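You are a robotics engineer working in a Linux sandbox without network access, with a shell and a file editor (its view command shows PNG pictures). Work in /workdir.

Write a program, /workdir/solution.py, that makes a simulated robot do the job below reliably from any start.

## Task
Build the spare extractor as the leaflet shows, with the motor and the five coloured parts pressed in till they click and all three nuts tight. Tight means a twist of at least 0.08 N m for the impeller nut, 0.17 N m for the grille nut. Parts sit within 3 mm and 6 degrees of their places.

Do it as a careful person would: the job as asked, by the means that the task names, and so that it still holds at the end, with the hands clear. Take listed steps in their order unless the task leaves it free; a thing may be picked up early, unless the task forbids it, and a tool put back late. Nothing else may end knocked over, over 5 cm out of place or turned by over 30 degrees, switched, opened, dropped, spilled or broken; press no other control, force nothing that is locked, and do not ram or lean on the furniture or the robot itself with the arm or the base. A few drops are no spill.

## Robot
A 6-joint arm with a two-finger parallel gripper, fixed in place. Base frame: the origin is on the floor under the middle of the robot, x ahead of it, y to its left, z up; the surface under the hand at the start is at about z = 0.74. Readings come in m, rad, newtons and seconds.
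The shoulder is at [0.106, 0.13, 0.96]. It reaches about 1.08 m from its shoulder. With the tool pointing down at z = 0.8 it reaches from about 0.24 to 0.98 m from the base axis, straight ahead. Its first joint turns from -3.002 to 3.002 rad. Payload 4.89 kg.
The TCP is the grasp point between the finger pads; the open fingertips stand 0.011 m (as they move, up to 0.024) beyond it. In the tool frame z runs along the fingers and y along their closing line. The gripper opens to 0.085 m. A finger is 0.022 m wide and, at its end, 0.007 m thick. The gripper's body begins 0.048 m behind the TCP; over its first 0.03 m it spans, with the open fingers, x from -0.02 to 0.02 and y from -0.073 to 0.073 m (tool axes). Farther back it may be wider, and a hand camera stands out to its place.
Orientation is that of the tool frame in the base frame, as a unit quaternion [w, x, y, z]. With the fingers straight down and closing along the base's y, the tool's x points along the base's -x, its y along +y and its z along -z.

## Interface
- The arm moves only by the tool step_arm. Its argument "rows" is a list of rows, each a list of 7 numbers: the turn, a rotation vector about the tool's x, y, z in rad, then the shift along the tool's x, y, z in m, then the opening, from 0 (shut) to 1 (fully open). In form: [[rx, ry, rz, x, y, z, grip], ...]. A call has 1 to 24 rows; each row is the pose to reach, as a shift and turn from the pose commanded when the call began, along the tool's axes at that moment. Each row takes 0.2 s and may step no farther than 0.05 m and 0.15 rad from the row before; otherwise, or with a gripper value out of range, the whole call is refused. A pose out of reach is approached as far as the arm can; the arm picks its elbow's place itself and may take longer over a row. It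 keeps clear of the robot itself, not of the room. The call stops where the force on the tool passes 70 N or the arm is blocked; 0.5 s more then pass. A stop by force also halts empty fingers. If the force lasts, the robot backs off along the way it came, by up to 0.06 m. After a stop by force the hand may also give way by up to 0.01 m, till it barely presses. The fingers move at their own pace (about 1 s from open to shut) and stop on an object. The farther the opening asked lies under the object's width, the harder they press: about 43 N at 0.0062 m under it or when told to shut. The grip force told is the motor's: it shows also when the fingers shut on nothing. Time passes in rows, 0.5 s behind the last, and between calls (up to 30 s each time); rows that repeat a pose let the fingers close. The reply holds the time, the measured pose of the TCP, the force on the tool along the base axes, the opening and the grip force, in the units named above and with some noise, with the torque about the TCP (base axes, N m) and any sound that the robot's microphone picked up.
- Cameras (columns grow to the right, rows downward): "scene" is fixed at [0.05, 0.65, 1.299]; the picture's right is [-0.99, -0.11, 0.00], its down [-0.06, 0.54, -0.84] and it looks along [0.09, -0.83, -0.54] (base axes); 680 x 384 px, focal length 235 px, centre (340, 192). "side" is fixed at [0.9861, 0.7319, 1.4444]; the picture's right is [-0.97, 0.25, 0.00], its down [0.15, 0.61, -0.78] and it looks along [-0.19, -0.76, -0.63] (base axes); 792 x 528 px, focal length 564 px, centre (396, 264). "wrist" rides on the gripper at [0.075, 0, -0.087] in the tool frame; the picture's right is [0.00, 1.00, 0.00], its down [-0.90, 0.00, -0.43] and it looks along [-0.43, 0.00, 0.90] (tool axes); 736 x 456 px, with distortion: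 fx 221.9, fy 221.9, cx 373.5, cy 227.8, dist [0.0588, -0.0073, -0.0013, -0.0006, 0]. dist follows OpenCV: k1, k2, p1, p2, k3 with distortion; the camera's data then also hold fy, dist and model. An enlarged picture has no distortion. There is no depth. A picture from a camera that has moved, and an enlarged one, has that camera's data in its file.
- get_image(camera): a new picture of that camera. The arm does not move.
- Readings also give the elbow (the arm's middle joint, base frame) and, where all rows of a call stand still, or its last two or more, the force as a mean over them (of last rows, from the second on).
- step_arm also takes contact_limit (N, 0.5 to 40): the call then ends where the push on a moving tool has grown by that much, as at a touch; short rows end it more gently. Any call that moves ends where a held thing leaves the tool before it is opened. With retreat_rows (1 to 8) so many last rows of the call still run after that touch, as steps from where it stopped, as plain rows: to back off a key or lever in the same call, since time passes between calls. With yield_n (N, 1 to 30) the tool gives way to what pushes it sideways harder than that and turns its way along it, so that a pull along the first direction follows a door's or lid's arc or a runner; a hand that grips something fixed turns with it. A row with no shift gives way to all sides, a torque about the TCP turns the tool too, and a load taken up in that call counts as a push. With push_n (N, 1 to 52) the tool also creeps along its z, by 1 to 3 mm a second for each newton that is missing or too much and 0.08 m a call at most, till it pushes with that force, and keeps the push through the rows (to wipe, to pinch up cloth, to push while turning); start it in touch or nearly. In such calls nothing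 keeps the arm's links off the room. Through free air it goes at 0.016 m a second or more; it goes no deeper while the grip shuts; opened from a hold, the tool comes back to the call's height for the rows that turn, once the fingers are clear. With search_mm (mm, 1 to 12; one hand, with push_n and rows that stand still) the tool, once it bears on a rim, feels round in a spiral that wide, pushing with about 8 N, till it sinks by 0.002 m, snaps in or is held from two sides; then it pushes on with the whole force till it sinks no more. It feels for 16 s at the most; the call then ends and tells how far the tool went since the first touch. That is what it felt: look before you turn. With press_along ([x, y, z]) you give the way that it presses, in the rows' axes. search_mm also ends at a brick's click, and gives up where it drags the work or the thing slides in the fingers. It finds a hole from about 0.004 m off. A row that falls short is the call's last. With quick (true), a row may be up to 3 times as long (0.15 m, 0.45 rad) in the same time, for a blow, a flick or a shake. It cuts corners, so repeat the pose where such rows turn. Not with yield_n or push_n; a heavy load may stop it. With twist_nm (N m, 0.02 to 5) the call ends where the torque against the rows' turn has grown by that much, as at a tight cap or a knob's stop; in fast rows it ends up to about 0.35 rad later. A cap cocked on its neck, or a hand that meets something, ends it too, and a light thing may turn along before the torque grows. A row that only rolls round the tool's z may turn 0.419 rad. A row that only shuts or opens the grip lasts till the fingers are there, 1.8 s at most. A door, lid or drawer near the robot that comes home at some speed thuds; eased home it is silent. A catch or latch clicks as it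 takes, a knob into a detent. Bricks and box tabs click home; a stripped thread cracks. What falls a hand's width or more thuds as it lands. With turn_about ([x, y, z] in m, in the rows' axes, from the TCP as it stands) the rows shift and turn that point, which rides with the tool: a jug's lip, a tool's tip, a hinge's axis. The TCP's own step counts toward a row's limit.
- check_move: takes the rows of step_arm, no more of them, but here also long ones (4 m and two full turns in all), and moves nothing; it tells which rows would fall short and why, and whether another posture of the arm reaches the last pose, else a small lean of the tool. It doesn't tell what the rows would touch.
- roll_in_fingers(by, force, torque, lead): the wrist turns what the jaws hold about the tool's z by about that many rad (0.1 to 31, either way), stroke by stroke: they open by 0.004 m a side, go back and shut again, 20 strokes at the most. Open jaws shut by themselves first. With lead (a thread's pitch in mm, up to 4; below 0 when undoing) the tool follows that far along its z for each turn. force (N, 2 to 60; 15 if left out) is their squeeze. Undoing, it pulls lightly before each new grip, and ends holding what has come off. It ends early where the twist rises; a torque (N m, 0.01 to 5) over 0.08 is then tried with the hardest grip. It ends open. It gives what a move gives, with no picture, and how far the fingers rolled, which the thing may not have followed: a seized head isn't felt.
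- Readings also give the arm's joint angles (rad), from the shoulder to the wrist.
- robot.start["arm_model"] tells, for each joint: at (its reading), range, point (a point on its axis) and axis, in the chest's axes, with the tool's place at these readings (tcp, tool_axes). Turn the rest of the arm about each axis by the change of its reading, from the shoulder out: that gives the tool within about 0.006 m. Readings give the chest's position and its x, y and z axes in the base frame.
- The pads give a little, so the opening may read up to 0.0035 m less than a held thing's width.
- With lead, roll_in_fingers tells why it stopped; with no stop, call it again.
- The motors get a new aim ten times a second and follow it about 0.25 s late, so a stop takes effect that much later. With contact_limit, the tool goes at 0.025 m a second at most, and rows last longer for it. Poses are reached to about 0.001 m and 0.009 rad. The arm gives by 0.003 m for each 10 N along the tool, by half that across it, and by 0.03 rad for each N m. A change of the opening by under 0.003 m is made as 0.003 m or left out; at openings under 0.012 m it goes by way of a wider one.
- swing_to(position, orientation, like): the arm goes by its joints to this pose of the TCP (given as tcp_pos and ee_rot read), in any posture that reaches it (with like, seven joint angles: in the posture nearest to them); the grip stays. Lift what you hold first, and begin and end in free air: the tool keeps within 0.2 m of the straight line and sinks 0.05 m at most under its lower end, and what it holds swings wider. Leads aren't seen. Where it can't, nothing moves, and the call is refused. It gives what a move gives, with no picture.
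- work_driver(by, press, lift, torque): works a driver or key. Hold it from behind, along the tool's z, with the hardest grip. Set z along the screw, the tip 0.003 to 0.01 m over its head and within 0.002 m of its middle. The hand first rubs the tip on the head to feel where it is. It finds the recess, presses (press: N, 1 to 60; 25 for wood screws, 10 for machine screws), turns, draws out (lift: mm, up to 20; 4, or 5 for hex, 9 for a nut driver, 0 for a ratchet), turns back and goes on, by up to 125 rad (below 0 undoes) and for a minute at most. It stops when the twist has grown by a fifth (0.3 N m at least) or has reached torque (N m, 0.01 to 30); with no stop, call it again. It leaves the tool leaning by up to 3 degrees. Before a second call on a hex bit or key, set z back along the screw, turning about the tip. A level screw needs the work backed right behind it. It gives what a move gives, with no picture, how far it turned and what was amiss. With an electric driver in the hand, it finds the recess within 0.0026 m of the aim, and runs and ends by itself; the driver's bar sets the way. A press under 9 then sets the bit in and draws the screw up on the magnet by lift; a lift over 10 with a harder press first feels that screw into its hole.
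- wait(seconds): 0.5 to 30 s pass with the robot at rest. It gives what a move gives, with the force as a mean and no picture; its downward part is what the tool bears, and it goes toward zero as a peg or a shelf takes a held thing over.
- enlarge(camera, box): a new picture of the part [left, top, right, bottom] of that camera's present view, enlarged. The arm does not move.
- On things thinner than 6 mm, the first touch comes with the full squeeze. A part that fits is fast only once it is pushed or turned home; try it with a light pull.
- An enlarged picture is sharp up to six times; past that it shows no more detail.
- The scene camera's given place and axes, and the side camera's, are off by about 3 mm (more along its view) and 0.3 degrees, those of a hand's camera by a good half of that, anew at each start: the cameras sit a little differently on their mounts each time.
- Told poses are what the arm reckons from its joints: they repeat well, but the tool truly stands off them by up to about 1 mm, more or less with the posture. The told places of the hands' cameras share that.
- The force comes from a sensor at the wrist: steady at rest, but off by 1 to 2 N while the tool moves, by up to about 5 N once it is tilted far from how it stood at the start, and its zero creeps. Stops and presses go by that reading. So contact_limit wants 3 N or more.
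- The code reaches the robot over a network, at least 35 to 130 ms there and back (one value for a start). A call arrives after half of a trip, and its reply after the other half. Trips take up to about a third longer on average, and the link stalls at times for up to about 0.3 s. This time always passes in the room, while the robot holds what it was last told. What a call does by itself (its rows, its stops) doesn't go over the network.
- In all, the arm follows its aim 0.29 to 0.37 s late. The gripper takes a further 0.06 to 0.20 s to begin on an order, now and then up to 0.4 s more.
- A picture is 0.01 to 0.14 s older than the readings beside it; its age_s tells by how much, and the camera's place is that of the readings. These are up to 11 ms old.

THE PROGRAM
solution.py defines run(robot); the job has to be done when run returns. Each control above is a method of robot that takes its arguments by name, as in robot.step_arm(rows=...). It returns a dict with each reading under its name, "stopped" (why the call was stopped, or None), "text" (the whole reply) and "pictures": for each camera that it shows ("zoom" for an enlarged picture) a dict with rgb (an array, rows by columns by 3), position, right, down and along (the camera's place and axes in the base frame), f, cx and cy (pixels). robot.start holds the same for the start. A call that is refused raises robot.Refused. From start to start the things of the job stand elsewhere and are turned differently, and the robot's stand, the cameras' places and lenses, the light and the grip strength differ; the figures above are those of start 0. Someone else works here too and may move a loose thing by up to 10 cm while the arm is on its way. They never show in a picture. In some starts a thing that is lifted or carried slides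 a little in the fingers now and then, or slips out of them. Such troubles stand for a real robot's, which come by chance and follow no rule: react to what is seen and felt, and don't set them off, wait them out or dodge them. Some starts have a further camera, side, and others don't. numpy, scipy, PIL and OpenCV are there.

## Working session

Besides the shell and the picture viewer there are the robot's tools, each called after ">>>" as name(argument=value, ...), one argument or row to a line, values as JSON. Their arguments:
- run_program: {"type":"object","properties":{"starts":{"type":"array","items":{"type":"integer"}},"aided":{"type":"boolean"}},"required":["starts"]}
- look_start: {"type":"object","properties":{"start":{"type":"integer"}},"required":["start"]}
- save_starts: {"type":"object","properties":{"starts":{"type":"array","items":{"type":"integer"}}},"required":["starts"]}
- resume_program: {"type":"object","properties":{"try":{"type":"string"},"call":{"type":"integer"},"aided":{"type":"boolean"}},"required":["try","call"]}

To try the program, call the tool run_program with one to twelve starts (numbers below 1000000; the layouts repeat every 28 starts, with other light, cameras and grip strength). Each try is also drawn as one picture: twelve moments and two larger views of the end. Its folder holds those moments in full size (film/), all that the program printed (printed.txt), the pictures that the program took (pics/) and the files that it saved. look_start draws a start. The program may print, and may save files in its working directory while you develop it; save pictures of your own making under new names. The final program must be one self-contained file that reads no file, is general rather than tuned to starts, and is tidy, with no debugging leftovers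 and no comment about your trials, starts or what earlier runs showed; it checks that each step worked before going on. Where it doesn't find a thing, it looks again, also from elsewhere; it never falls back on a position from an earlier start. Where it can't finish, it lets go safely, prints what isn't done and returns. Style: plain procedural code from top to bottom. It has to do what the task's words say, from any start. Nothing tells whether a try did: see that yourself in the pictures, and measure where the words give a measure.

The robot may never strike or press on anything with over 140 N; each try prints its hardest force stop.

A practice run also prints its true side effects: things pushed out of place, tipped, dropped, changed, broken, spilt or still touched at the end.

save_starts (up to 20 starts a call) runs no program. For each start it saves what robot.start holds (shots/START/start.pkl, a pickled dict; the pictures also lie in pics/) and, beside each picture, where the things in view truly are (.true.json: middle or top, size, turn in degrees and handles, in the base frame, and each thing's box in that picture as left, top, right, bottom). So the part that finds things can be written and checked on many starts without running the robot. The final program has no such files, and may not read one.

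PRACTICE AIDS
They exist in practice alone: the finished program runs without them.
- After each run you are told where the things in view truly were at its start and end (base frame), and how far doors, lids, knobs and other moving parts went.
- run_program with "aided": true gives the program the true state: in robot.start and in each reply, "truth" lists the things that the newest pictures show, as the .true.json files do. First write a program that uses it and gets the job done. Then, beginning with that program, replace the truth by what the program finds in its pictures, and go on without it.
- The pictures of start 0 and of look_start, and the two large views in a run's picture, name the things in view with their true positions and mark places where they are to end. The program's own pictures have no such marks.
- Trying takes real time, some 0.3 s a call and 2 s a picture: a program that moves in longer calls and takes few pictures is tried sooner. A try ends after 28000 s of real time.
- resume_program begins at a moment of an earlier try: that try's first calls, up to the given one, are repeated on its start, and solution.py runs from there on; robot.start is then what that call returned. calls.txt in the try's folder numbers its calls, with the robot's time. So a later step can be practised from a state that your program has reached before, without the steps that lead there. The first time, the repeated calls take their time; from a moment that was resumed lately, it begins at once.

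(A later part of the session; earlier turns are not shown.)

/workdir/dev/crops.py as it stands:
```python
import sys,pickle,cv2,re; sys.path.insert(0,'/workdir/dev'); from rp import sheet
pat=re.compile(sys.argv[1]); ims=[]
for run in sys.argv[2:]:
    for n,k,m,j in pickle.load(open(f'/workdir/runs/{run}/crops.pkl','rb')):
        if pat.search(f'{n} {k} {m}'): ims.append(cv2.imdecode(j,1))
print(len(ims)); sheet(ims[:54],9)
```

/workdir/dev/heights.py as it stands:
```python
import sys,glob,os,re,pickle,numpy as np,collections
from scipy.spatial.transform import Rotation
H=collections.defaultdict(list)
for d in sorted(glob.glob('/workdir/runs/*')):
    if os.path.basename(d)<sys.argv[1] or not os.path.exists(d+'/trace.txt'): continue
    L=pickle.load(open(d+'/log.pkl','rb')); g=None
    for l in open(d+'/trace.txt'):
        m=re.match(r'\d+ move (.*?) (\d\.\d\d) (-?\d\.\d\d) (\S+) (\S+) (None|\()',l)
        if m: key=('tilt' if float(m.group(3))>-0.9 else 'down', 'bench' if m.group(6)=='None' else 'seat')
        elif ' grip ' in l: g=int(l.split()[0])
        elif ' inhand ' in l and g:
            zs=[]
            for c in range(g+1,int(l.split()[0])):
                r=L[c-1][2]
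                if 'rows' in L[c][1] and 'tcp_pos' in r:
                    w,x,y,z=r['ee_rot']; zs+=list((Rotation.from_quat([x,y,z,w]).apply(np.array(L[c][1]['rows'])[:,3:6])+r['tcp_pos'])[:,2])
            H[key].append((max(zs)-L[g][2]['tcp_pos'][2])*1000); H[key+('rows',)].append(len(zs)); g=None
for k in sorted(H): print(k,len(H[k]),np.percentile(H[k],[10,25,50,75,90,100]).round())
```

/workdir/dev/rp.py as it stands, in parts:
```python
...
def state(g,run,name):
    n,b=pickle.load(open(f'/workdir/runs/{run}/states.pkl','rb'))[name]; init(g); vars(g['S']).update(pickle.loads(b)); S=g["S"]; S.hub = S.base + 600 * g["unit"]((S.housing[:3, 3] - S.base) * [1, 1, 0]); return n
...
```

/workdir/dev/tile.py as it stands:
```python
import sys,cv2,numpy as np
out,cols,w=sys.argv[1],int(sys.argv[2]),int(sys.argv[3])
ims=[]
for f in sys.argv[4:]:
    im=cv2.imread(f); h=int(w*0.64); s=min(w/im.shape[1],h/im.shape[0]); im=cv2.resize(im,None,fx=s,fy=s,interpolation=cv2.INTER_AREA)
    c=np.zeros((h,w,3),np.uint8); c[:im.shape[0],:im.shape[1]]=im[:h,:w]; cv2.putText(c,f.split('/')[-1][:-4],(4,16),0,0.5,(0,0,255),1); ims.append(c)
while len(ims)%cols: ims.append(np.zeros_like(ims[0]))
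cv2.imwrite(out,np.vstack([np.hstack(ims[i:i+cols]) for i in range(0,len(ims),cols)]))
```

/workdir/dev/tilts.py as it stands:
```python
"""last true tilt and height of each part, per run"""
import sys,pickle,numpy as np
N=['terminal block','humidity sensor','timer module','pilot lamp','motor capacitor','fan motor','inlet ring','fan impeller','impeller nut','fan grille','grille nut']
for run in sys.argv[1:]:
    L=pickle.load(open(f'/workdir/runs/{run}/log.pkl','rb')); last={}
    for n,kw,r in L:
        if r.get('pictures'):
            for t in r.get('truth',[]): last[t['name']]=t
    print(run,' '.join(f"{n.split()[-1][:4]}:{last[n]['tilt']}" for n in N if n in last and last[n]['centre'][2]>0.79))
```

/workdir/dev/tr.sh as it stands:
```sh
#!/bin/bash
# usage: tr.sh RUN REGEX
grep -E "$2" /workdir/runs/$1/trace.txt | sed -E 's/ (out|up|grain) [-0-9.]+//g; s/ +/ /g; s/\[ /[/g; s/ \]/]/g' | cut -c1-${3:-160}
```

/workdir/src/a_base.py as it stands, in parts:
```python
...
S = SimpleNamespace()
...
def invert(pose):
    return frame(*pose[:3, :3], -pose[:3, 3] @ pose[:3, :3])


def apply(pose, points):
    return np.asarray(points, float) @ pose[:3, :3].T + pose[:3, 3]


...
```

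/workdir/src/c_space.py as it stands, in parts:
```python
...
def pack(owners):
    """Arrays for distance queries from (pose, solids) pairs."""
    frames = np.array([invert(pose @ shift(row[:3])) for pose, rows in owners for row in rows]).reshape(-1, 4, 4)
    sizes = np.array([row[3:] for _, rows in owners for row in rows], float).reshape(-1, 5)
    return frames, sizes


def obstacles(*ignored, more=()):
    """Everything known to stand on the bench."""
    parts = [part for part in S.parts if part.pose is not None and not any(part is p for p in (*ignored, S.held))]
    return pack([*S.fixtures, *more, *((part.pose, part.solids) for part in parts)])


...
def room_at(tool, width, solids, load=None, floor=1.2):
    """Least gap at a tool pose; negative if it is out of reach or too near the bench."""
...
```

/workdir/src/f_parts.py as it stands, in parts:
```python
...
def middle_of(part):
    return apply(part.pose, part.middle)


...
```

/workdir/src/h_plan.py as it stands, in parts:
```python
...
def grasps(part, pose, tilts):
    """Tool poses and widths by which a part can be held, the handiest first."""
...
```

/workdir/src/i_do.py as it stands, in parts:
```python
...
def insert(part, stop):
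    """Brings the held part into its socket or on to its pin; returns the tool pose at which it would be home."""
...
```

>>> run_program(
  starts=[72,73,74,75,76,77,78,79,80,81,82,83],
  aided=true,
)

```text
start 72: the program ran to its end; ended at 1720 s after 682 calls; force stops 0; side effects: none; picture: runs/032_start72/film.png
truly, at the start (base frame, m): inlet ring middle [0.599, -0.496, 0.754], turned -15.0 degrees; fan impeller middle [0.711, -0.406, 0.752], turned 159.0 degrees; fan grille middle [1.048, -0.006, 0.766], turned -147.0 degrees; timer module middle [0.409, -0.382, 0.751], turned 121.0 degrees; humidity sensor middle [0.403, -0.467, 0.749], turned 151.0 degrees; terminal block middle [0.615, -0.358, 0.748], turned -81.0 degrees; motor capacitor middle [0.733, -0.064, 0.75], turned -145.0 degrees; pilot lamp middle [0.926, 0.152, 0.747], turned 151.0 degrees; fan motor middle [0.565, -0.174, 0.76], turned 75.0 degrees; impeller nut middle [0.864, -0.046, 0.746], turned 18.0 degrees; grille nut middle [0.5, -0.331, 0.747], turned 4.0 degrees; grille nut middle [0.622, -0.245, 0.747], turned -179.0 degrees
truly, at the end (base frame, m): inlet ring middle [0.799, -0.233, 0.813], turned 15.0 degrees; fan impeller middle [0.798, -0.233, 0.819], turned 168.0 degrees; fan grille middle [0.8, -0.234, 0.825], turned -135.0 degrees; timer module middle [0.796, -0.137, 0.813], turned 45.0 degrees; humidity sensor middle [0.701, -0.232, 0.813], turned -135.0 degrees; terminal block middle [0.895, -0.239, 0.813], turned -135.0 degrees; motor capacitor middle [0.799, -0.33, 0.813], turned 85.0 degrees; pilot lamp middle [0.746, -0.18, 0.813], turned 111.0 degrees; fan motor middle [0.799, -0.233, 0.8], turned 94.0 degrees; impeller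 nut middle [0.799, -0.233, 0.838], turned 4.0 degrees; grille nut middle [0.853, -0.18, 0.839], turned 19.0 degrees; grille nut middle [0.745, -0.287, 0.839], turned 136.0 degrees; extractor fan leaflet middle [1.051, -0.404, 0.873], turned -136.0 degrees
The extractor is built.
calls 683 pictures 130 robot time 1720.2 cpu 34

start 73: the program ran to its end; ended at 1774 s after 750 calls; force stops 1, the hardest at 70 N; side effects: none; picture: runs/032_start73/film.png
truly, at the start (base frame, m): inlet ring middle [0.46, -0.471, 0.754], turned 118.0 degrees; fan impeller middle [0.629, -0.54, 0.752], turned -20.0 degrees; fan grille middle [1.056, -0.035, 0.766], turned -128.0 degrees; timer module middle [0.431, -0.325, 0.751], turned -171.0 degrees; humidity sensor middle [0.666, -0.369, 0.749], turned -126.0 degrees; terminal block middle [0.585, -0.368, 0.748], turned -172.0 degrees; motor capacitor middle [0.931, 0.086, 0.75], turned 11.0 degrees; pilot lamp middle [0.699, -0.072, 0.747], turned -22.0 degrees; fan motor middle [0.559, -0.254, 0.76], turned -78.0 degrees; impeller nut middle [0.566, -0.645, 0.746], turned 23.0 degrees; grille nut middle [0.78, -0.064, 0.747], turned -113.0 degrees; grille nut middle [0.501, -0.336, 0.747], turned -155.0 degrees
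truly, at the end (base frame, m): inlet ring middle [0.763, -0.269, 0.813], turned 166.0 degrees; fan impeller middle [0.765, -0.269, 0.819], turned 7.0 degrees; fan grille middle [0.764, -0.27, 0.825], turned 45.0 degrees; timer module middle [0.761, -0.173, 0.813], turned -135.0 degrees; humidity sensor middle [0.666, -0.267, 0.812], turned -135.0 degrees; terminal block middle [0.86, -0.275, 0.813], turned -135.0 degrees; motor capacitor middle [0.764, -0.365, 0.813], turned 104.0 degrees; pilot lamp middle [0.711, -0.216, 0.813], turned 110.0 degrees; fan motor middle [0.764, -0.269, 0.8], turned 1.0 degrees; impeller nut middle [0.764, -0.269, 0.838], turned 55.0 degrees; grille nut middle [0.817, -0.215, 0.839], turned -127.0 degrees; grille nut middle [0.71, -0.323, 0.839], turned -156.0 degrees; extractor fan leaflet middle [0.952, -0.532, 0.873], turned -141.0 degrees
The extractor is built.
calls 751 pictures 140 robot time 1773.5 cpu 35

start 74: the program ran to its end; ended at 1806 s after 759 calls; force stops 0; side effects: none; picture: runs/032_start74/film.png
truly, at the start (base frame, m): inlet ring middle [0.575, -0.028, 0.754], turned -134.0 degrees; fan impeller middle [0.841, 0.204, 0.752], turned -111.0 degrees; fan grille middle [0.722, 0.741, 0.766], turned 84.0 degrees; timer module middle [0.75, -0.08, 0.751], turned 54.0 degrees; humidity sensor middle [0.739, 0.186, 0.749], turned -4.0 degrees; terminal block middle [0.671, 0.208, 0.748], turned -157.0 degrees; motor capacitor middle [0.612, 0.58, 0.75], turned 142.0 degrees; pilot lamp middle [0.573, 0.391, 0.747], turned 7.0 degrees; fan motor middle [0.71, 0.084, 0.76], turned -56.0 degrees; impeller nut middle [0.593, 0.327, 0.746], turned -171.0 degrees; grille nut middle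 [0.523, 0.381, 0.747], turned 101.0 degrees; grille nut middle [0.868, 0.583, 0.747], turned 175.0 degrees
truly, at the end (base frame, m): inlet ring middle [0.729, 0.401, 0.813], turned -96.0 degrees; fan impeller middle [0.73, 0.399, 0.819], turned -86.0 degrees; fan grille middle [0.731, 0.4, 0.825], turned 90.0 degrees; timer module middle [0.66, 0.466, 0.813], turned 90.0 degrees; humidity sensor middle [0.66, 0.332, 0.812], turned 91.0 degrees; terminal block middle [0.802, 0.464, 0.813], turned 90.0 degrees; motor capacitor middle [0.798, 0.332, 0.812], turned -117.0 degrees; pilot lamp middle [0.655, 0.4, 0.813], turned 145.0 degrees; fan motor middle [0.73, 0.4, 0.8], turned 155.0 degrees; impeller nut middle [0.73, 0.4, 0.838], turned -168.0 degrees; grille nut middle [0.73, 0.324, 0.839], turned 81.0 degrees; grille nut middle [0.73, 0.476, 0.839], turned 38.0 degrees; extractor fan leaflet middle [1.064, 0.433, 0.873], turned -101.0 degrees
The extractor is built.
calls 760 pictures 141 robot time 1806.3 cpu 34

start 75: the program ran to its end; ended at 1553 s after 914 calls; force stops 0; side effects: none; picture: runs/032_start75/film.png
truly, at the start (base frame, m): inlet ring middle [0.526, -0.406, 0.754], turned -54.0 degrees; fan impeller middle [0.612, -0.191, 0.752], turned -112.0 degrees; fan grille middle [0.917, 0.045, 0.766], turned -114.0 degrees; timer module middle [0.309, -0.269, 0.751], turned 61.0 degrees; humidity sensor middle [0.619, 0.09, 0.749], turned 158.0 degrees; terminal block middle [0.551, -0.118, 0.748], turned 152.0 degrees; motor capacitor middle [0.769, 0.196, 0.75], turned 81.0 degrees; pilot lamp middle [0.692, 0.188, 0.747], turned 92.0 degrees; fan motor middle [0.743, -0.429, 0.76], turned -176.0 degrees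; impeller nut middle [0.821, -0.155, 0.746], turned -72.0 degrees; grille nut middle [0.836, 0.246, 0.747], turned 71.0 degrees; grille nut middle [0.469, -0.13, 0.747], turned 178.0 degrees
truly, at the end (base frame, m): inlet ring middle [0.729, -0.091, 0.813], turned -24.0 degrees; fan impeller middle [0.728, -0.094, 0.819], turned -120.0 degrees; fan grille middle [0.917, 0.045, 0.766], turned -114.0 degrees; timer module middle [0.726, 0.004, 0.812], turned 45.0 degrees; humidity sensor middle [0.631, -0.091, 0.813], turned 45.0 degrees; terminal block middle [0.824, -0.098, 0.812], turned 45.0 degrees; motor capacitor middle [0.728, -0.188, 0.812], turned 127.0 degrees; pilot lamp middle [0.675, -0.039, 0.813], turned 121.0 degrees; fan motor middle [0.728, -0.092, 0.8], turned -33.0 degrees; impeller nut middle [0.821, -0.155, 0.746], turned -72.0 degrees; grille nut middle [0.836, 0.246, 0.747], turned 71.0 degrees; grille nut middle [0.469, -0.13, 0.747], turned 178.0 degrees; extractor fan leaflet middle [0.977, -0.26, 0.873], turned -139.0 degrees
the humidity sensor has moved
the arm was stopped: stopped in row 8: the held thing left the tool; the commanded pose is now the measured one
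the arm was stopped: stopped in row 9: the held thing left the tool; the commanded pose is now the measured one
the impeller nut could not be measured
the impeller nut could not be measured
the impeller nut could not be measured
the impeller nut could not be measured
the impeller nut could not be measured
the impeller nut could not be measured
the impeller nut could not be measured
the impeller nut could not be measured
the impeller nut could not be measured
the impeller nut could not be measured
the impeller nut could not be built in
Not done: impeller nut, grille, first grille nut, second grille nut
calls 915 pictures 334 robot time 1552.5 cpu 132

start 76: the program ran to its end; ended at 1842 s after 767 calls; force stops 0; side effects: none; picture: runs/032_start76/film.png
truly, at the start (base frame, m): inlet ring middle [0.599, -0.379, 0.754], turned -107.0 degrees; fan impeller middle [0.468, -0.106, 0.752], turned -123.0 degrees; fan grille middle [0.957, 0.116, 0.766], turned -92.0 degrees; timer module middle [0.796, -0.239, 0.751], turned -84.0 degrees; humidity sensor middle [0.346, -0.251, 0.749], turned -42.0 degrees; terminal block middle [0.414, -0.251, 0.748], turned -147.0 degrees; motor capacitor middle [0.68, 0.043, 0.75], turned 158.0 degrees; pilot lamp middle [0.821, 0.248, 0.747], turned 106.0 degrees; fan motor middle [0.57, -0.176, 0.76], turned -152.0 degrees; impeller nut middle [0.634, -0.225, 0.746], turned -70.0 degrees; grille nut middle [0.657, 0.143, 0.747], turned 112.0 degrees; grille nut middle [0.766, 0.039, 0.747], turned 105.0 degrees
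truly, at the end (base frame, m): inlet ring middle [0.729, -0.092, 0.813], turned -78.0 degrees; fan impeller middle [0.728, -0.094, 0.819], turned -109.0 degrees; fan grille middle [0.729, -0.092, 0.825], turned -135.0 degrees; timer module middle [0.726, 0.004, 0.812], turned 45.0 degrees; humidity sensor middle [0.631, -0.091, 0.812], turned -135.0 degrees; terminal block middle [0.824, -0.098, 0.813], turned 45.0 degrees; motor capacitor middle [0.728, -0.188, 0.812], turned 88.0 degrees; pilot lamp middle [0.675, -0.039, 0.813], turned -145.0 degrees; fan motor middle [0.728, -0.092, 0.8], turned 114.0 degrees; impeller nut middle [0.728, -0.092, 0.838], turned -59.0 degrees; grille nut middle [0.782, -0.038, 0.839], turned 75.0 degrees; grille nut middle [0.675, -0.146, 0.839], turned 58.0 degrees; extractor fan leaflet middle [0.928, -0.35, 0.873], turned -126.0 degrees
The extractor is built.
calls 768 pictures 146 robot time 1842.5 cpu 37

start 77: the program ran to its end; ended at 1364 s after 676 calls; force stops 0; side effects: none; picture: runs/032_start77/film.png
truly, at the start (base frame, m): inlet ring middle [0.587, -0.465, 0.754], turned 129.0 degrees; fan impeller middle [0.718, -0.335, 0.752], turned 13.0 degrees; fan grille middle [1.12, -0.06, 0.766], turned -83.0 degrees; timer module middle [0.548, -0.262, 0.751], turned -75.0 degrees; humidity sensor middle [0.504, -0.378, 0.749], turned 79.0 degrees; terminal block middle [0.788, -0.394, 0.748], turned 41.0 degrees; motor capacitor middle [1.036, 0.258, 0.75], turned 29.0 degrees; pilot lamp middle [0.835, -0.005, 0.747], turned 153.0 degrees; fan motor middle [0.656, -0.148, 0.76], turned 25.0 degrees; impeller nut middle [0.574, -0.171, 0.746], turned 48.0 degrees; grille nut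 middle [0.716, -0.205, 0.747], turned 146.0 degrees; grille nut middle [0.972, 0.063, 0.747], turned -74.0 degrees
truly, at the end (base frame, m): inlet ring middle [0.87, -0.163, 0.813], turned 166.0 degrees; fan impeller middle [0.871, -0.163, 0.819], turned 17.0 degrees; fan grille middle [1.192, -0.097, 0.766], turned -83.0 degrees; timer module middle [0.867, -0.067, 0.813], turned -135.0 degrees; humidity sensor middle [0.772, -0.161, 0.813], turned 45.0 degrees; terminal block middle [0.966, -0.169, 0.812], turned -135.0 degrees; motor capacitor middle [0.87, -0.259, 0.812], turned -149.0 degrees; pilot lamp middle [0.817, -0.11, 0.813], turned 130.0 degrees; fan motor middle [0.87, -0.163, 0.8], turned 121.0 degrees; impeller nut middle [0.87, -0.163, 0.838], turned 56.0 degrees; grille nut middle [0.716, -0.205, 0.747], turned 146.0 degrees; grille nut middle [0.972, 0.063, 0.747], turned -74.0 degrees
the grille has moved
there is no room to take the grille
there is no room to take the grille
there is no room to take the grille
there is no room to take the grille
there is no room to take the grille
there is no room to take the grille
there is no room to take the grille
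there is no room to take the grille
there is no room to take the grille
the grille could not be built in
Not done: grille, first grille nut, second grille nut
calls 677 pictures 148 robot time 1364.2 cpu 36

start 78: the program ran to its end; ended at 832 s after 463 calls; force stops 0; side effects: none; picture: runs/032_start78/film.png
truly, at the start (base frame, m): inlet ring middle [0.195, -0.828, 0.754], turned -167.0 degrees; fan impeller middle [0.339, -0.659, 0.752], turned 37.0 degrees; fan grille middle [0.847, -0.621, 0.766], turned -94.0 degrees; timer module middle [0.346, -0.417, 0.751], turned 160.0 degrees; humidity sensor middle [0.538, -0.524, 0.749], turned -158.0 degrees; terminal block middle [0.078, -0.542, 0.748], turned 156.0 degrees; motor capacitor middle [0.507, -0.742, 0.75], turned -13.0 degrees; pilot lamp middle [0.688, -0.626, 0.747], turned 152.0 degrees; fan motor middle [0.222, -0.492, 0.76], turned 165.0 degrees; impeller nut middle [0.122, -0.663, 0.746], turned -94.0 degrees; grille nut middle [0.39, -0.493, 0.747], turned 127.0 degrees; grille nut middle [0.731, -0.463, 0.747], turned 9.0 degrees
truly, at the end (base frame, m): inlet ring middle [0.195, -0.828, 0.754], turned -167.0 degrees; fan impeller middle [0.339, -0.659, 0.752], turned 37.0 degrees; fan grille middle [0.847, -0.621, 0.766], turned -94.0 degrees; timer module middle [0.566, -0.56, 0.813], turned 0.0 degrees; humidity sensor middle [0.432, -0.56, 0.813], turned 180.0 degrees; terminal block middle [0.564, -0.702, 0.813], turned 0.0 degrees; motor capacitor middle [0.507, -0.742, 0.75], turned -13.0 degrees; pilot lamp middle [0.5, -0.555, 0.813], turned -171.0 degrees; fan motor middle [0.222, -0.492, 0.76], turned 165.0 degrees; impeller nut middle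 [0.122, -0.663, 0.746], turned -94.0 degrees; grille nut middle [0.39, -0.493, 0.747], turned 127.0 degrees; grille nut middle [0.731, -0.463, 0.747], turned 9.0 degrees; extractor fan leaflet middle [0.499, -0.923, 0.873], turned 170.0 degrees
the arm was stopped: stopped in row 5: the held thing left the tool; the commanded pose is now the measured one
the arm was stopped: stopped in row 7: the held thing left the tool; the commanded pose is now the measured one
there is no room to take the capacitor
there is no room to take the capacitor
there is no room to take the capacitor
there is no room to take the capacitor
there is no room to take the capacitor
there is no room to take the capacitor
there is no room to take the capacitor
there is no room to take the capacitor
there is no room to take the capacitor
there is no room to take the capacitor
the capacitor could not be built in
Not done: capacitor, motor, inlet ring, impeller, impeller nut, grille, first grille nut, second grille nut
calls 464 pictures 122 robot time 832.4 cpu 40

start 79: the program ran to its end; ended at 1775 s after 725 calls; force stops 0; side effects: none; picture: runs/032_start79/film.png
truly, at the start (base frame, m): inlet ring middle [0.686, -0.502, 0.754], turned -50.0 degrees; fan impeller middle [0.793, -0.33, 0.752], turned 40.0 degrees; fan grille middle [1.082, 0.062, 0.766], turned 172.0 degrees; timer module middle [0.477, -0.294, 0.751], turned 17.0 degrees; humidity sensor middle [0.777, -0.049, 0.749], turned 99.0 degrees; terminal block middle [0.665, -0.399, 0.748], turned -142.0 degrees; motor capacitor middle [0.891, 0.107, 0.75], turned 28.0 degrees; pilot lamp middle [0.938, 0.208, 0.747], turned -174.0 degrees; fan motor middle [0.58, -0.263, 0.76], turned -69.0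 degrees; impeller nut middle [0.577, -0.392, 0.746], turned -76.0 degrees; grille nut middle [0.684, -0.138, 0.747], turned 63.0 degrees; grille nut middle [0.944, -0.057, 0.747], turned 116.0 degrees
truly, at the end (base frame, m): inlet ring middle [0.869, -0.163, 0.813], turned -25.0 degrees; fan impeller middle [0.871, -0.162, 0.819], turned 46.0 degrees; fan grille middle [0.87, -0.163, 0.825], turned -135.0 degrees; timer module middle [0.867, -0.067, 0.812], turned 45.0 degrees; humidity sensor middle [0.772, -0.161, 0.813], turned -135.0 degrees; terminal block middle [0.966, -0.169, 0.812], turned 45.0 degrees; motor capacitor middle [0.87, -0.259, 0.813], turned 120.0 degrees; pilot lamp middle [0.817, -0.11, 0.813], turned 129.0 degrees; fan motor middle [0.87, -0.163, 0.8], turned 106.0 degrees; impeller nut middle [0.87, -0.163, 0.838], turned -51.0 degrees; grille nut middle [0.923, -0.109, 0.839], turned 73.0 degrees; grille nut middle [0.816, -0.217, 0.839], turned 35.0 degrees; extractor fan leaflet middle [1.104, -0.391, 0.873], turned -130.0 degrees
The extractor is built.
calls 726 pictures 144 robot time 1775.2 cpu 35

start 80: the program ran to its end; ended at 425 s after 257 calls; force stops 0; side effects: none; picture: runs/032_start80/film.png
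truly, at the start (base frame, m): inlet ring middle [0.715, 0.403, 0.754], turned 37.0 degrees; fan impeller middle [0.598, 0.586, 0.752], turned -51.0 degrees; fan grille middle [0.255, 0.917, 0.766], turned -28.0 degrees; timer module middle [0.386, 0.557, 0.751], turned 74.0 degrees; humidity sensor middle [0.415, 0.478, 0.749], turned -140.0 degrees; terminal block middle [0.661, 0.523, 0.748], turned -79.0 degrees; motor capacitor middle [0.097, 0.773, 0.75], turned -114.0 degrees; pilot lamp middle [0.263, 0.688, 0.747], turned -99.0 degrees; fan motor middle [0.566, 0.312, 0.76], turned -152.0 degrees; impeller nut middle [0.594, 0.477, 0.746], turned 145.0 degrees; grille nut middle [0.258, 0.569, 0.747], turned -56.0 degrees; grille nut middle [0.487, 0.416, 0.747], turned 165.0 degrees
truly, at the end (base frame, m): inlet ring middle [0.648, 0.362, 0.754], turned 38.0 degrees; fan impeller middle [0.598, 0.586, 0.752], turned -51.0 degrees; fan grille middle [0.255, 0.917, 0.766], turned -28.0 degrees; timer module middle [0.386, 0.557, 0.751], turned 74.0 degrees; humidity sensor middle [0.444, 0.56, 0.813], turned 135.0 degrees; terminal block middle [0.451, 0.754, 0.813], turned 135.0 degrees; motor capacitor middle [0.097, 0.773, 0.75], turned -114.0 degrees; pilot lamp middle [0.263, 0.688, 0.747], turned -99.0 degrees; fan motor middle [0.566, 0.312, 0.76], turned -152.0 degrees; impeller nut middle [0.594, 0.477, 0.746], turned 145.0 degrees; grille nut middle [0.258, 0.569, 0.747], turned -56.0 degrees; grille nut middle [0.487, 0.416, 0.747], turned 165.0 degrees
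the arm was stopped: stopped in row 14: the held thing left the tool; the commanded pose is now the measured one
there is no room to take the timer
there is no room to take the timer
there is no room to take the timer
there is no room to take the timer
there is no room to take the timer
there is no room to take the timer
there is no room to take the timer
there is no room to take the timer
there is no room to take the timer
there is no room to take the timer
the timer could not be built in
Not done: timer, pilot lamp, capacitor, motor, inlet ring, impeller, impeller nut, grille, first grille nut, second grille nut
calls 258 pictures 80 robot time 424.6 cpu 31

start 81: the program ran to its end; ended at 1970 s after 809 calls; force stops 0; side effects: none; picture: runs/032_start81/film.png
truly, at the start (base frame, m): inlet ring middle [0.515, -0.709, 0.754], turned 124.0 degrees; fan impeller middle [0.695, -0.485, 0.752], turned 48.0 degrees; fan grille middle [0.514, 0.074, 0.766], turned -25.0 degrees; timer module middle [0.479, -0.513, 0.751], turned -34.0 degrees; humidity sensor middle [0.591, -0.44, 0.749], turned 171.0 degrees; terminal block middle [0.586, -0.539, 0.748], turned -144.0 degrees; motor capacitor middle [0.469, -0.241, 0.75], turned 104.0 degrees; pilot lamp middle [0.428, -0.146, 0.747], turned -88.0 degrees; fan motor middle [0.433, -0.378, 0.76], turned 60.0 degrees; impeller nut middle [0.423, -0.473, 0.746], turned 97.0 degrees; grille nut middle [0.427, -0.195, 0.747], turned -128.0 degrees; grille nut middle [0.516, -0.424, 0.747], turned 125.0 degrees
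truly, at the end (base frame, m): inlet ring middle [0.58, -0.25, 0.813], turned 152.0 degrees; fan impeller middle [0.581, -0.249, 0.819], turned 54.0 degrees; fan grille middle [0.58, -0.251, 0.825], turned -90.0 degrees; timer module middle [0.51, -0.184, 0.812], turned -89.0 degrees; humidity sensor middle [0.51, -0.318, 0.812], turned -91.0 degrees; terminal block middle [0.652, -0.186, 0.813], turned -90.0 degrees; motor capacitor middle [0.648, -0.318, 0.813], turned 54.0 degrees; pilot lamp middle [0.505, -0.25, 0.813], turned 78.0 degrees; fan motor middle [0.58, -0.25, 0.8], turned -42.0 degrees; impeller nut middle [0.58, -0.25, 0.838], turned 115.0 degrees; grille nut middle [0.58, -0.174, 0.839], turned -138.0 degrees; grille nut middle [0.58, -0.326, 0.839], turned 115.0 degrees; extractor fan leaflet middle [0.903, -0.336, 0.873], turned -82.0 degrees
the arm was stopped: stopped in row 13: the held thing left the tool; the commanded pose is now the measured one
the arm was stopped: stopped in row 8: the held thing left the tool; the commanded pose is now the measured one
The extractor is built.
calls 810 pictures 158 robot time 1969.6 cpu 41

start 82: the program ran to its end; ended at 1902 s after 802 calls; force stops 2, the hardest at 70 N; side effects: none; picture: runs/032_start82/film.png
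truly, at the start (base frame, m): inlet ring middle [0.702, -0.351, 0.754], turned -56.0 degrees; fan impeller middle [0.679, -0.135, 0.752], turned 45.0 degrees; fan grille middle [1.11, 0.058, 0.766], turned -156.0 degrees; timer module middle [0.578, -0.369, 0.751], turned 6.0 degrees; humidity sensor middle [0.503, -0.465, 0.749], turned 10.0 degrees; terminal block middle [0.575, -0.169, 0.748], turned -70.0 degrees; motor capacitor middle [0.864, -0.027, 0.75], turned -45.0 degrees; pilot lamp middle [0.927, 0.142, 0.747], turned -19.0 degrees; fan motor middle [0.617, -0.238, 0.76], turned 99.0 degrees; impeller nut middle [0.572, -0.455, 0.746], turned 173.0 degrees; grille nut middle [0.745, 0.033, 0.747], turned -158.0 degrees; grille nut middle [0.807, -0.033, 0.747], turned -104.0 degrees
truly, at the end (base frame, m): inlet ring middle [0.834, -0.199, 0.813], turned -39.0 degrees; fan impeller middle [0.835, -0.197, 0.819], turned 53.0 degrees; fan grille middle [0.834, -0.198, 0.825], turned 45.0 degrees; timer module middle [0.832, -0.102, 0.812], turned -135.0 degrees; humidity sensor middle [0.737, -0.197, 0.812], turned 46.0 degrees; terminal block middle [0.931, -0.204, 0.813], turned -135.0 degrees; motor capacitor middle [0.834, -0.294, 0.812], turned 97.0 degrees; pilot lamp middle [0.781, -0.145, 0.813], turned 107.0 degrees; fan motor middle [0.834, -0.198, 0.8], turned 92.0 degrees; impeller nut middle [0.834, -0.198, 0.838], turned -149.0 degrees; grille nut middle [0.781, -0.252, 0.839], turned 162.0 degrees; grille nut middle [0.888, -0.144, 0.839], turned -107.0 degrees; extractor fan leaflet middle [1.028, -0.453, 0.873], turned -143.0 degrees
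The extractor is built.
calls 803 pictures 147 robot time 1902.0 cpu 35

start 83: the program ran to its end; ended at 1895 s after 843 calls; force stops 0; side effects: none; picture: runs/032_start83/film.png
truly, at the start (base frame, m): inlet ring middle [0.077, -0.839, 0.754], turned -70.0 degrees; fan impeller middle [0.296, -0.697, 0.752], turned 2.0 degrees; fan grille middle [0.802, -0.675, 0.766], turned 101.0 degrees; timer module middle [0.331, -0.547, 0.751], turned -102.0 degrees; humidity sensor middle [0.193, -0.512, 0.749], turned -28.0 degrees; terminal block middle [0.248, -0.889, 0.748], turned -18.0 degrees; motor capacitor middle [0.455, -0.557, 0.75], turned -2.0 degrees; pilot lamp middle [0.787, -0.526, 0.747], turned 33.0 degrees; fan motor middle [0.19, -0.615, 0.76], turned -50.0 degrees; impeller nut middle [0.057, -0.519, 0.746], turned 116.0 degrees; grille nut middle [0.416, -0.47, 0.747], turned 51.0 degrees; grille nut middle [0.624, -0.556, 0.747], turned 96.0 degrees
truly, at the end (base frame, m): inlet ring middle [0.5, -0.68, 0.813], turned -71.0 degrees; fan impeller middle [0.501, -0.68, 0.819], turned 13.0 degrees; fan grille middle [0.5, -0.68, 0.825], turned -180.0 degrees; timer module middle [0.566, -0.61, 0.812], turned 0.0 degrees; humidity sensor middle [0.432, -0.61, 0.813], turned 0.0 degrees; terminal block middle [0.564, -0.752, 0.812], turned -179.0 degrees; motor capacitor middle [0.432, -0.748, 0.813], turned -171.0 degrees; pilot lamp middle [0.5, -0.605, 0.813], turned 177.0 degrees; fan motor middle [0.5, -0.68, 0.8], turned 78.0 degrees; impeller nut middle [0.5, -0.68, 0.838], turned 151.0 degrees; grille nut middle [0.424, -0.68, 0.839], turned 30.0 degrees; grille nut middle [0.576, -0.68, 0.839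], turned 145.0 degrees; extractor fan leaflet middle [0.519, -1.004, 0.873], turned 169.0 degrees
the inlet ring did not go in
The extractor is built.
calls 844 pictures 149 robot time 1894.8 cpu 36
```

```bash
cd /workdir; dev/tr.sh 032_start75 'identify impeller nut|TROUBLE' 130 | head -16; python dev/crops.py 'impeller nut' 032_start75; python dev/drops.py 032; python dev/heights.py 032; python dev/tilts.py 032_start{72,73,74,76,79,81,82,83}
```

```text
48 identify impeller nut q 0.36 sup 0.78 like 0.50 seen 1.00 err [0.44 -0.2 -0.72] 0.50
49 identify impeller nut q 0.30 sup 0.46 like 0.67 seen 0.50 err [97.17 285.09 -7.16] 0.50
54 identify impeller nut q 0.47 sup 0.59 like 1.00 seen 0.67 err [438.76 -72.89 -7.16] 0.50
67 identify impeller nut q 0.23 sup 0.37 like 1.00 seen 0.67 err [-438.46 -521.07 -7.16] 0.50
71 identify impeller nut q 0.45 sup 0.51 like 0.94 seen 1.00 err [-505.73 47.76 -7.16] 0.50
77 identify impeller nut q 0.29 sup 0.78 like 0.42 seen 1.00 err [0.16 0.45 -0.72] 0.50
82 identify impeller nut q 0.31 sup 0.79 like 0.42 seen 1.00 err [0.38 0.07 -0.72] 0.50
110 identify impeller nut q 0.51 sup 0.70 like 0.98 seen 1.00 err [590.03 76.75 -7.16] 0.50
184 TROUBLE the humidity sensor has moved
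277 identify impeller nut q 0.20 sup 0.40 like 1.00 seen 1.00 err [590.37 71.02 -0.72] 0.50
464 TROUBLE the arm was stopped: stopped in row 8: the held thing left the tool; the commanded pose is now the measured one
467 identify impeller nut q 0.14 sup 0.22 like 1.00 seen 0.50 err [-21.87 -129.84 -7.16] 0.50
516 identify impeller nut q 0.17 sup 0.37 like 0.67 seen 1.00 err [272.8 -222.43 -7.16] 0.50
526 identify impeller nut q 0.57 sup 0.75 like 0.91 seen 1.00 err [0.28 0.03 -0.72] 0.50
544 TROUBLE the arm was stopped: stopped in row 9: the held thing left the tool; the commanded pose is now the measured one
679 identify impeller nut q 0.33 sup 0.79 like 0.50 seen 1.00 err [0.52 0.1 -0.72] 0.50
91
032_start75 464 capacitor dt 4 h 146 from pick 136 v 148 -> (array([-106.,  126.,   13.]), 0)
032_start75 544 motor dt 6 h 61 from pick 151 v 0 -> (array([ 49., -55.,  20.]), 90)
032_start78 69 terminal block dt 4 h 49 from pick 107 v 130 -> (array([-80.,  41.,   8.]), 90)
032_start78 224 humidity sensor dt 4 h 128 from pick 107 v 108 -> (array([49., 41., 13.]), 0)
032_start80 63 terminal block dt 5 h 48 from pick 264 v 0 -> (array([-5.,  1.,  8.]), 90)
032_start81 164 humidity sensor dt 5 h 65 from pick 21 v 12 -> (array([24.,  0.,  9.]), 90)
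032_start81 501 motor dt 4 h 161 from pick 125 v 148 -> (array([-15.,  17.,  20.]), 90)
032_start83 499 motor dt 46 h 88 from pick 325 v 0 -> (array([-1., -0., 60.]), 0)
('down', 'bench') 42 [ 24.  24.  25.  50. 107. 139.]
('down', 'bench', 'rows') 42 [14. 15. 19. 25. 31. 44.]
('down', 'seat') 118 [ 96. 100. 128. 139. 140. 141.]
('down', 'seat', 'rows') 118 [16. 18. 21. 26. 29. 47.]
('tilt', 'bench') 69 [ 26.  27.  43.  44.  45. 174.]
('tilt', 'bench', 'rows') 69 [26. 29. 36. 40. 41. 52.]
('tilt', 'seat') 2 [139. 139. 139. 140. 140. 140.]
('tilt', 'seat', 'rows') 2 [24. 25. 26. 26. 27. 27.]
032_start72 bloc:0 sens:0 modu:0 lamp:0 capa:1 moto:0 ring:0 impe:0 nut:0 gril:0 nut:1
032_start73 bloc:0 sens:0 modu:0 lamp:0 capa:1 moto:0 ring:0 impe:0 nut:0 gril:0 nut:0
032_start74 bloc:0 sens:0 modu:0 lamp:0 capa:0 moto:0 ring:0 impe:0 nut:0 gril:0 nut:0
032_start76 bloc:0 sens:0 modu:0 lamp:0 capa:0 moto:0 ring:0 impe:0 nut:0 gril:0 nut:0
032_start79 bloc:0 sens:0 modu:0 lamp:0 capa:0 moto:0 ring:0 impe:0 nut:0 gril:0 nut:0
032_start81 bloc:0 sens:0 modu:0 lamp:0 capa:0 moto:0 ring:0 impe:0 nut:0 gril:0 nut:0
032_start82 bloc:0 sens:0 modu:0 lamp:0 capa:0 moto:0 ring:0 impe:0 nut:0 gril:0 nut:0
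032_start83 bloc:0 sens:0 modu:0 lamp:0 capa:0 moto:0 ring:0 impe:0 nut:0 gril:0 nut:0
```

View /workdir/dev/a.png

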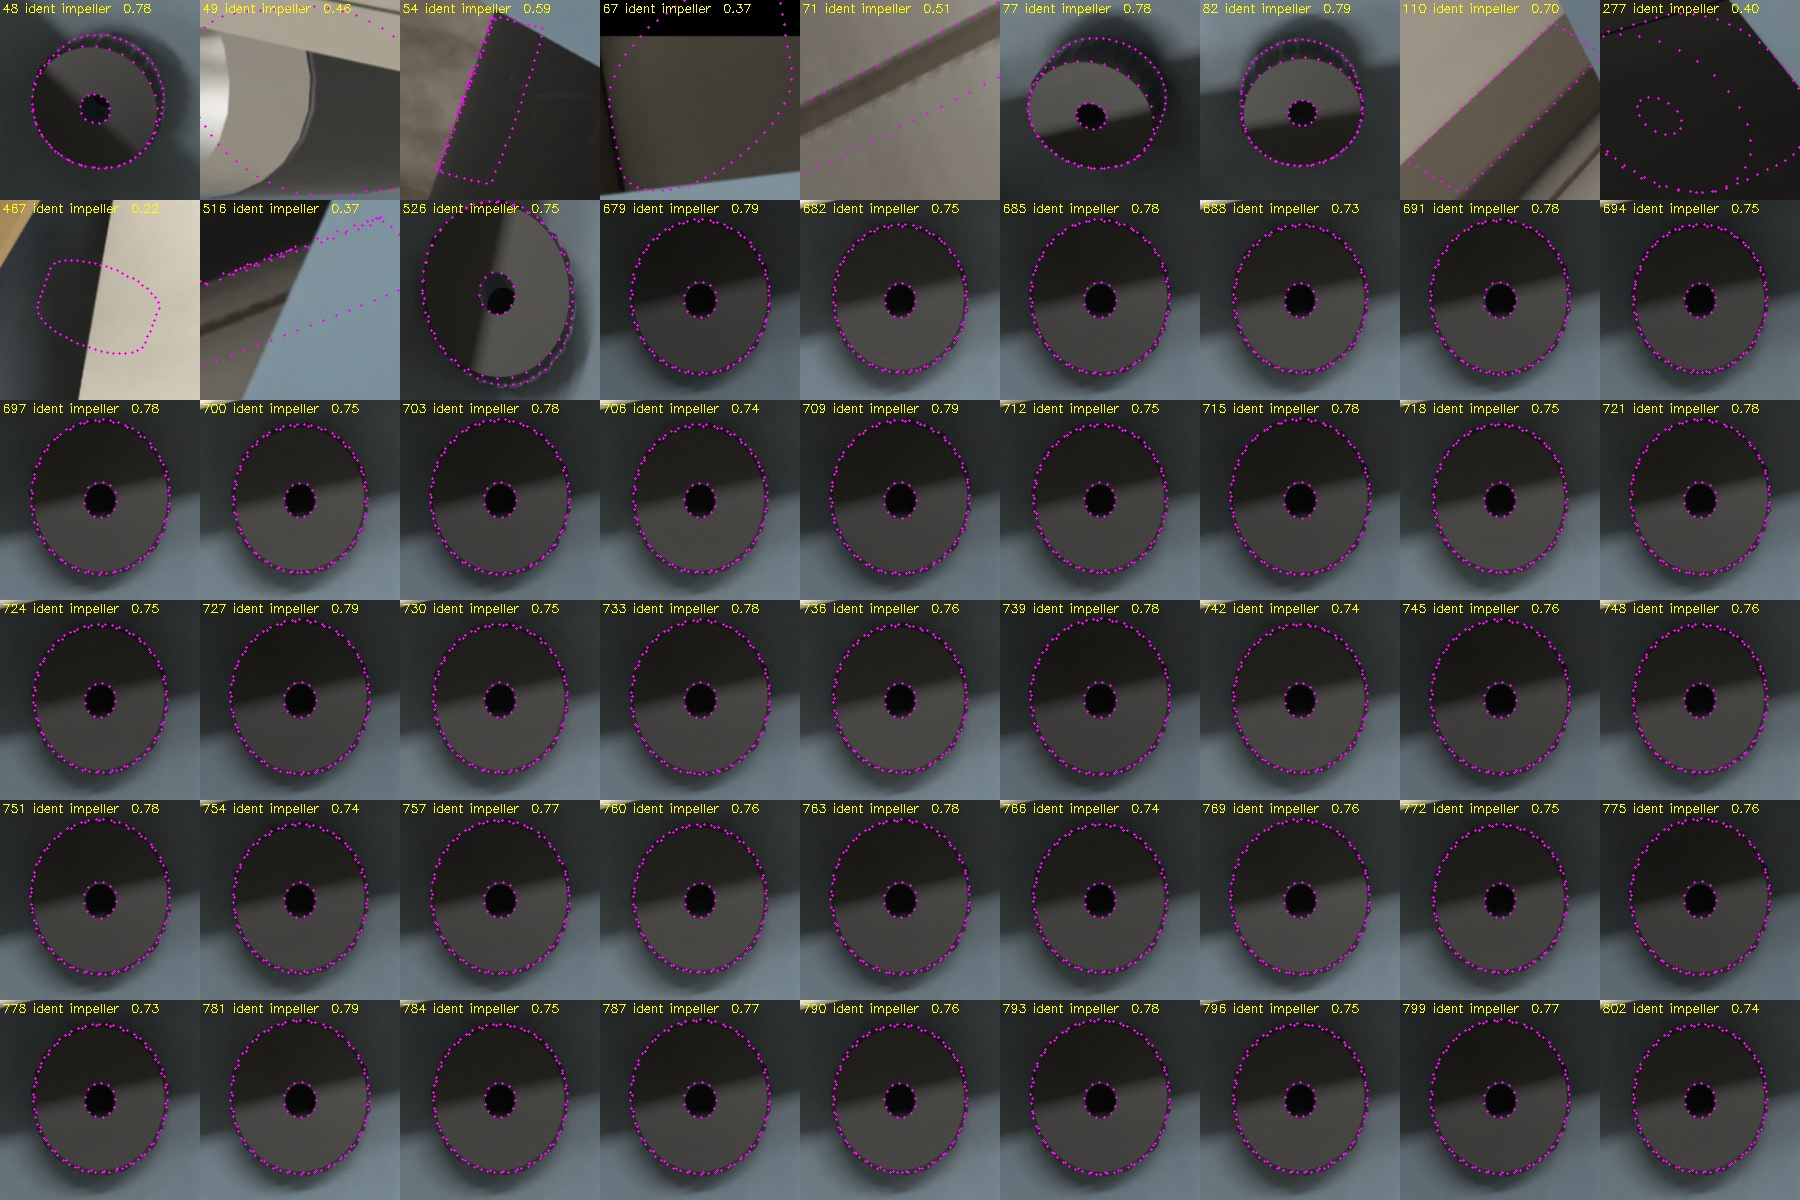

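```bash
cd /workdir; cat > /tmp/a.py <<'E'
import sys; sys.path.insert(0,'/workdir/dev'); from why import *
G=sys.modules['why'].__dict__
for run,name,nm in (('032_start78','capacitor3','capacitor'),('032_start80','timer3','timer')):
    state(run,name); part=[p for p in S.parts if p.name==nm][0]
    loc=invert(S.housing)@part.pose; print(run,apply(loc,part.middle),'axis',loc[:3,2],'r',np.linalg.norm((middle_of(part)-S.base)[:2]),'base',apply(invert(S.housing),S.base),'leaflet',apply(invert(S.housing),S.fixtures[1][0][:3,3]))
    others=obstacles(part); R=[]
    for tool,width in grasps(part,part.pose,(0, 15, 25, 32, 38, 42, 45, 48, 52, 57)):
        R.append((round(room_at(tool,width+3,others),1),round(room_at(tool,width+3,pack(S.fixtures[:1])),1),width,round(math.degrees(math.acos(-tool[2,2]))),(invert(S.housing)@tool)[:3,2].round(1).tolist()))
    for r in sorted(R)[::-1][:8]: print(r)
E
python /tmp/a.py; python dev/tile.py /tmp/t.png 2 900 runs/032_start78/film/11*.png runs/032_start80/film/11*.png; ls runs/032_start78/pics | tail -4
```

```text
032_start78 [ -7.91 111.83 -49.21] axis [-0.22 -0.98 -0.  ] r 866.5863096079935 base [ 441.38 -629.2   160.48] leaflet [-28.81 198.78 -59.52]
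(5.0, 5.0, 19.6, 15, [-0.1, -0.3, -1.0])
(1.3, 5.0, 19.6, 15, [-0.1, -0.3, -1.0])
(-1.0, -1.0, 27, 57, [-0.8, 0.2, -0.5])
(-1.0, -1.0, 19.6, 57, [0.2, 0.8, -0.5])
(-1.0, -1.0, 19.6, 57, [0.2, 0.8, -0.5])
(-1.0, -1.0, 19.6, 57, [0.2, 0.8, -0.5])
(-1.0, -1.0, 19.6, 57, [0.2, 0.8, -0.5])
(-1.2, -1.2, 19.6, 0, [0.0, 0.0, -1.0])
032_start80 [  29.2  -113.13  -48.  ] axis [0.88 0.48 0.  ] r 644.8085362718269 base [ 193.9  -736.55  160.98] leaflet [ 85.76 208.23 -59.22]
(-1.0, -1.0, 36.0, 57, [0.7, 0.4, -0.5])
(-1.0, -1.0, 36.0, 57, [0.7, 0.4, -0.5])
(-1.0, -1.0, 36.0, 57, [0.7, 0.4, -0.5])
(-1.0, -1.0, 36.0, 57, [0.7, 0.4, -0.5])
(-1.0, -1.0, 36.0, 57, [-0.7, -0.4, -0.5])
(-1.0, -1.0, 36.0, 57, [-0.7, -0.4, -0.5])
(-1.0, -1.0, 36.0, 57, [-0.7, -0.4, -0.5])
(-1.0, -1.0, 36.0, 57, [-0.7, -0.4, -0.5])
512_wrist.json
512_wrist.png
513_zoom.json
513_zoom.png
```

```bash
cd /workdir; python dev/tile.py /tmp/t.png 2 900 $(ls runs/032_start78/pics/*wrist.png | tail -1) $(ls runs/032_start80/pics/*wrist.png | tail -1) runs/032_start78/film/11*.png runs/032_start80/film/11*.png
```

```text
(no output)
```

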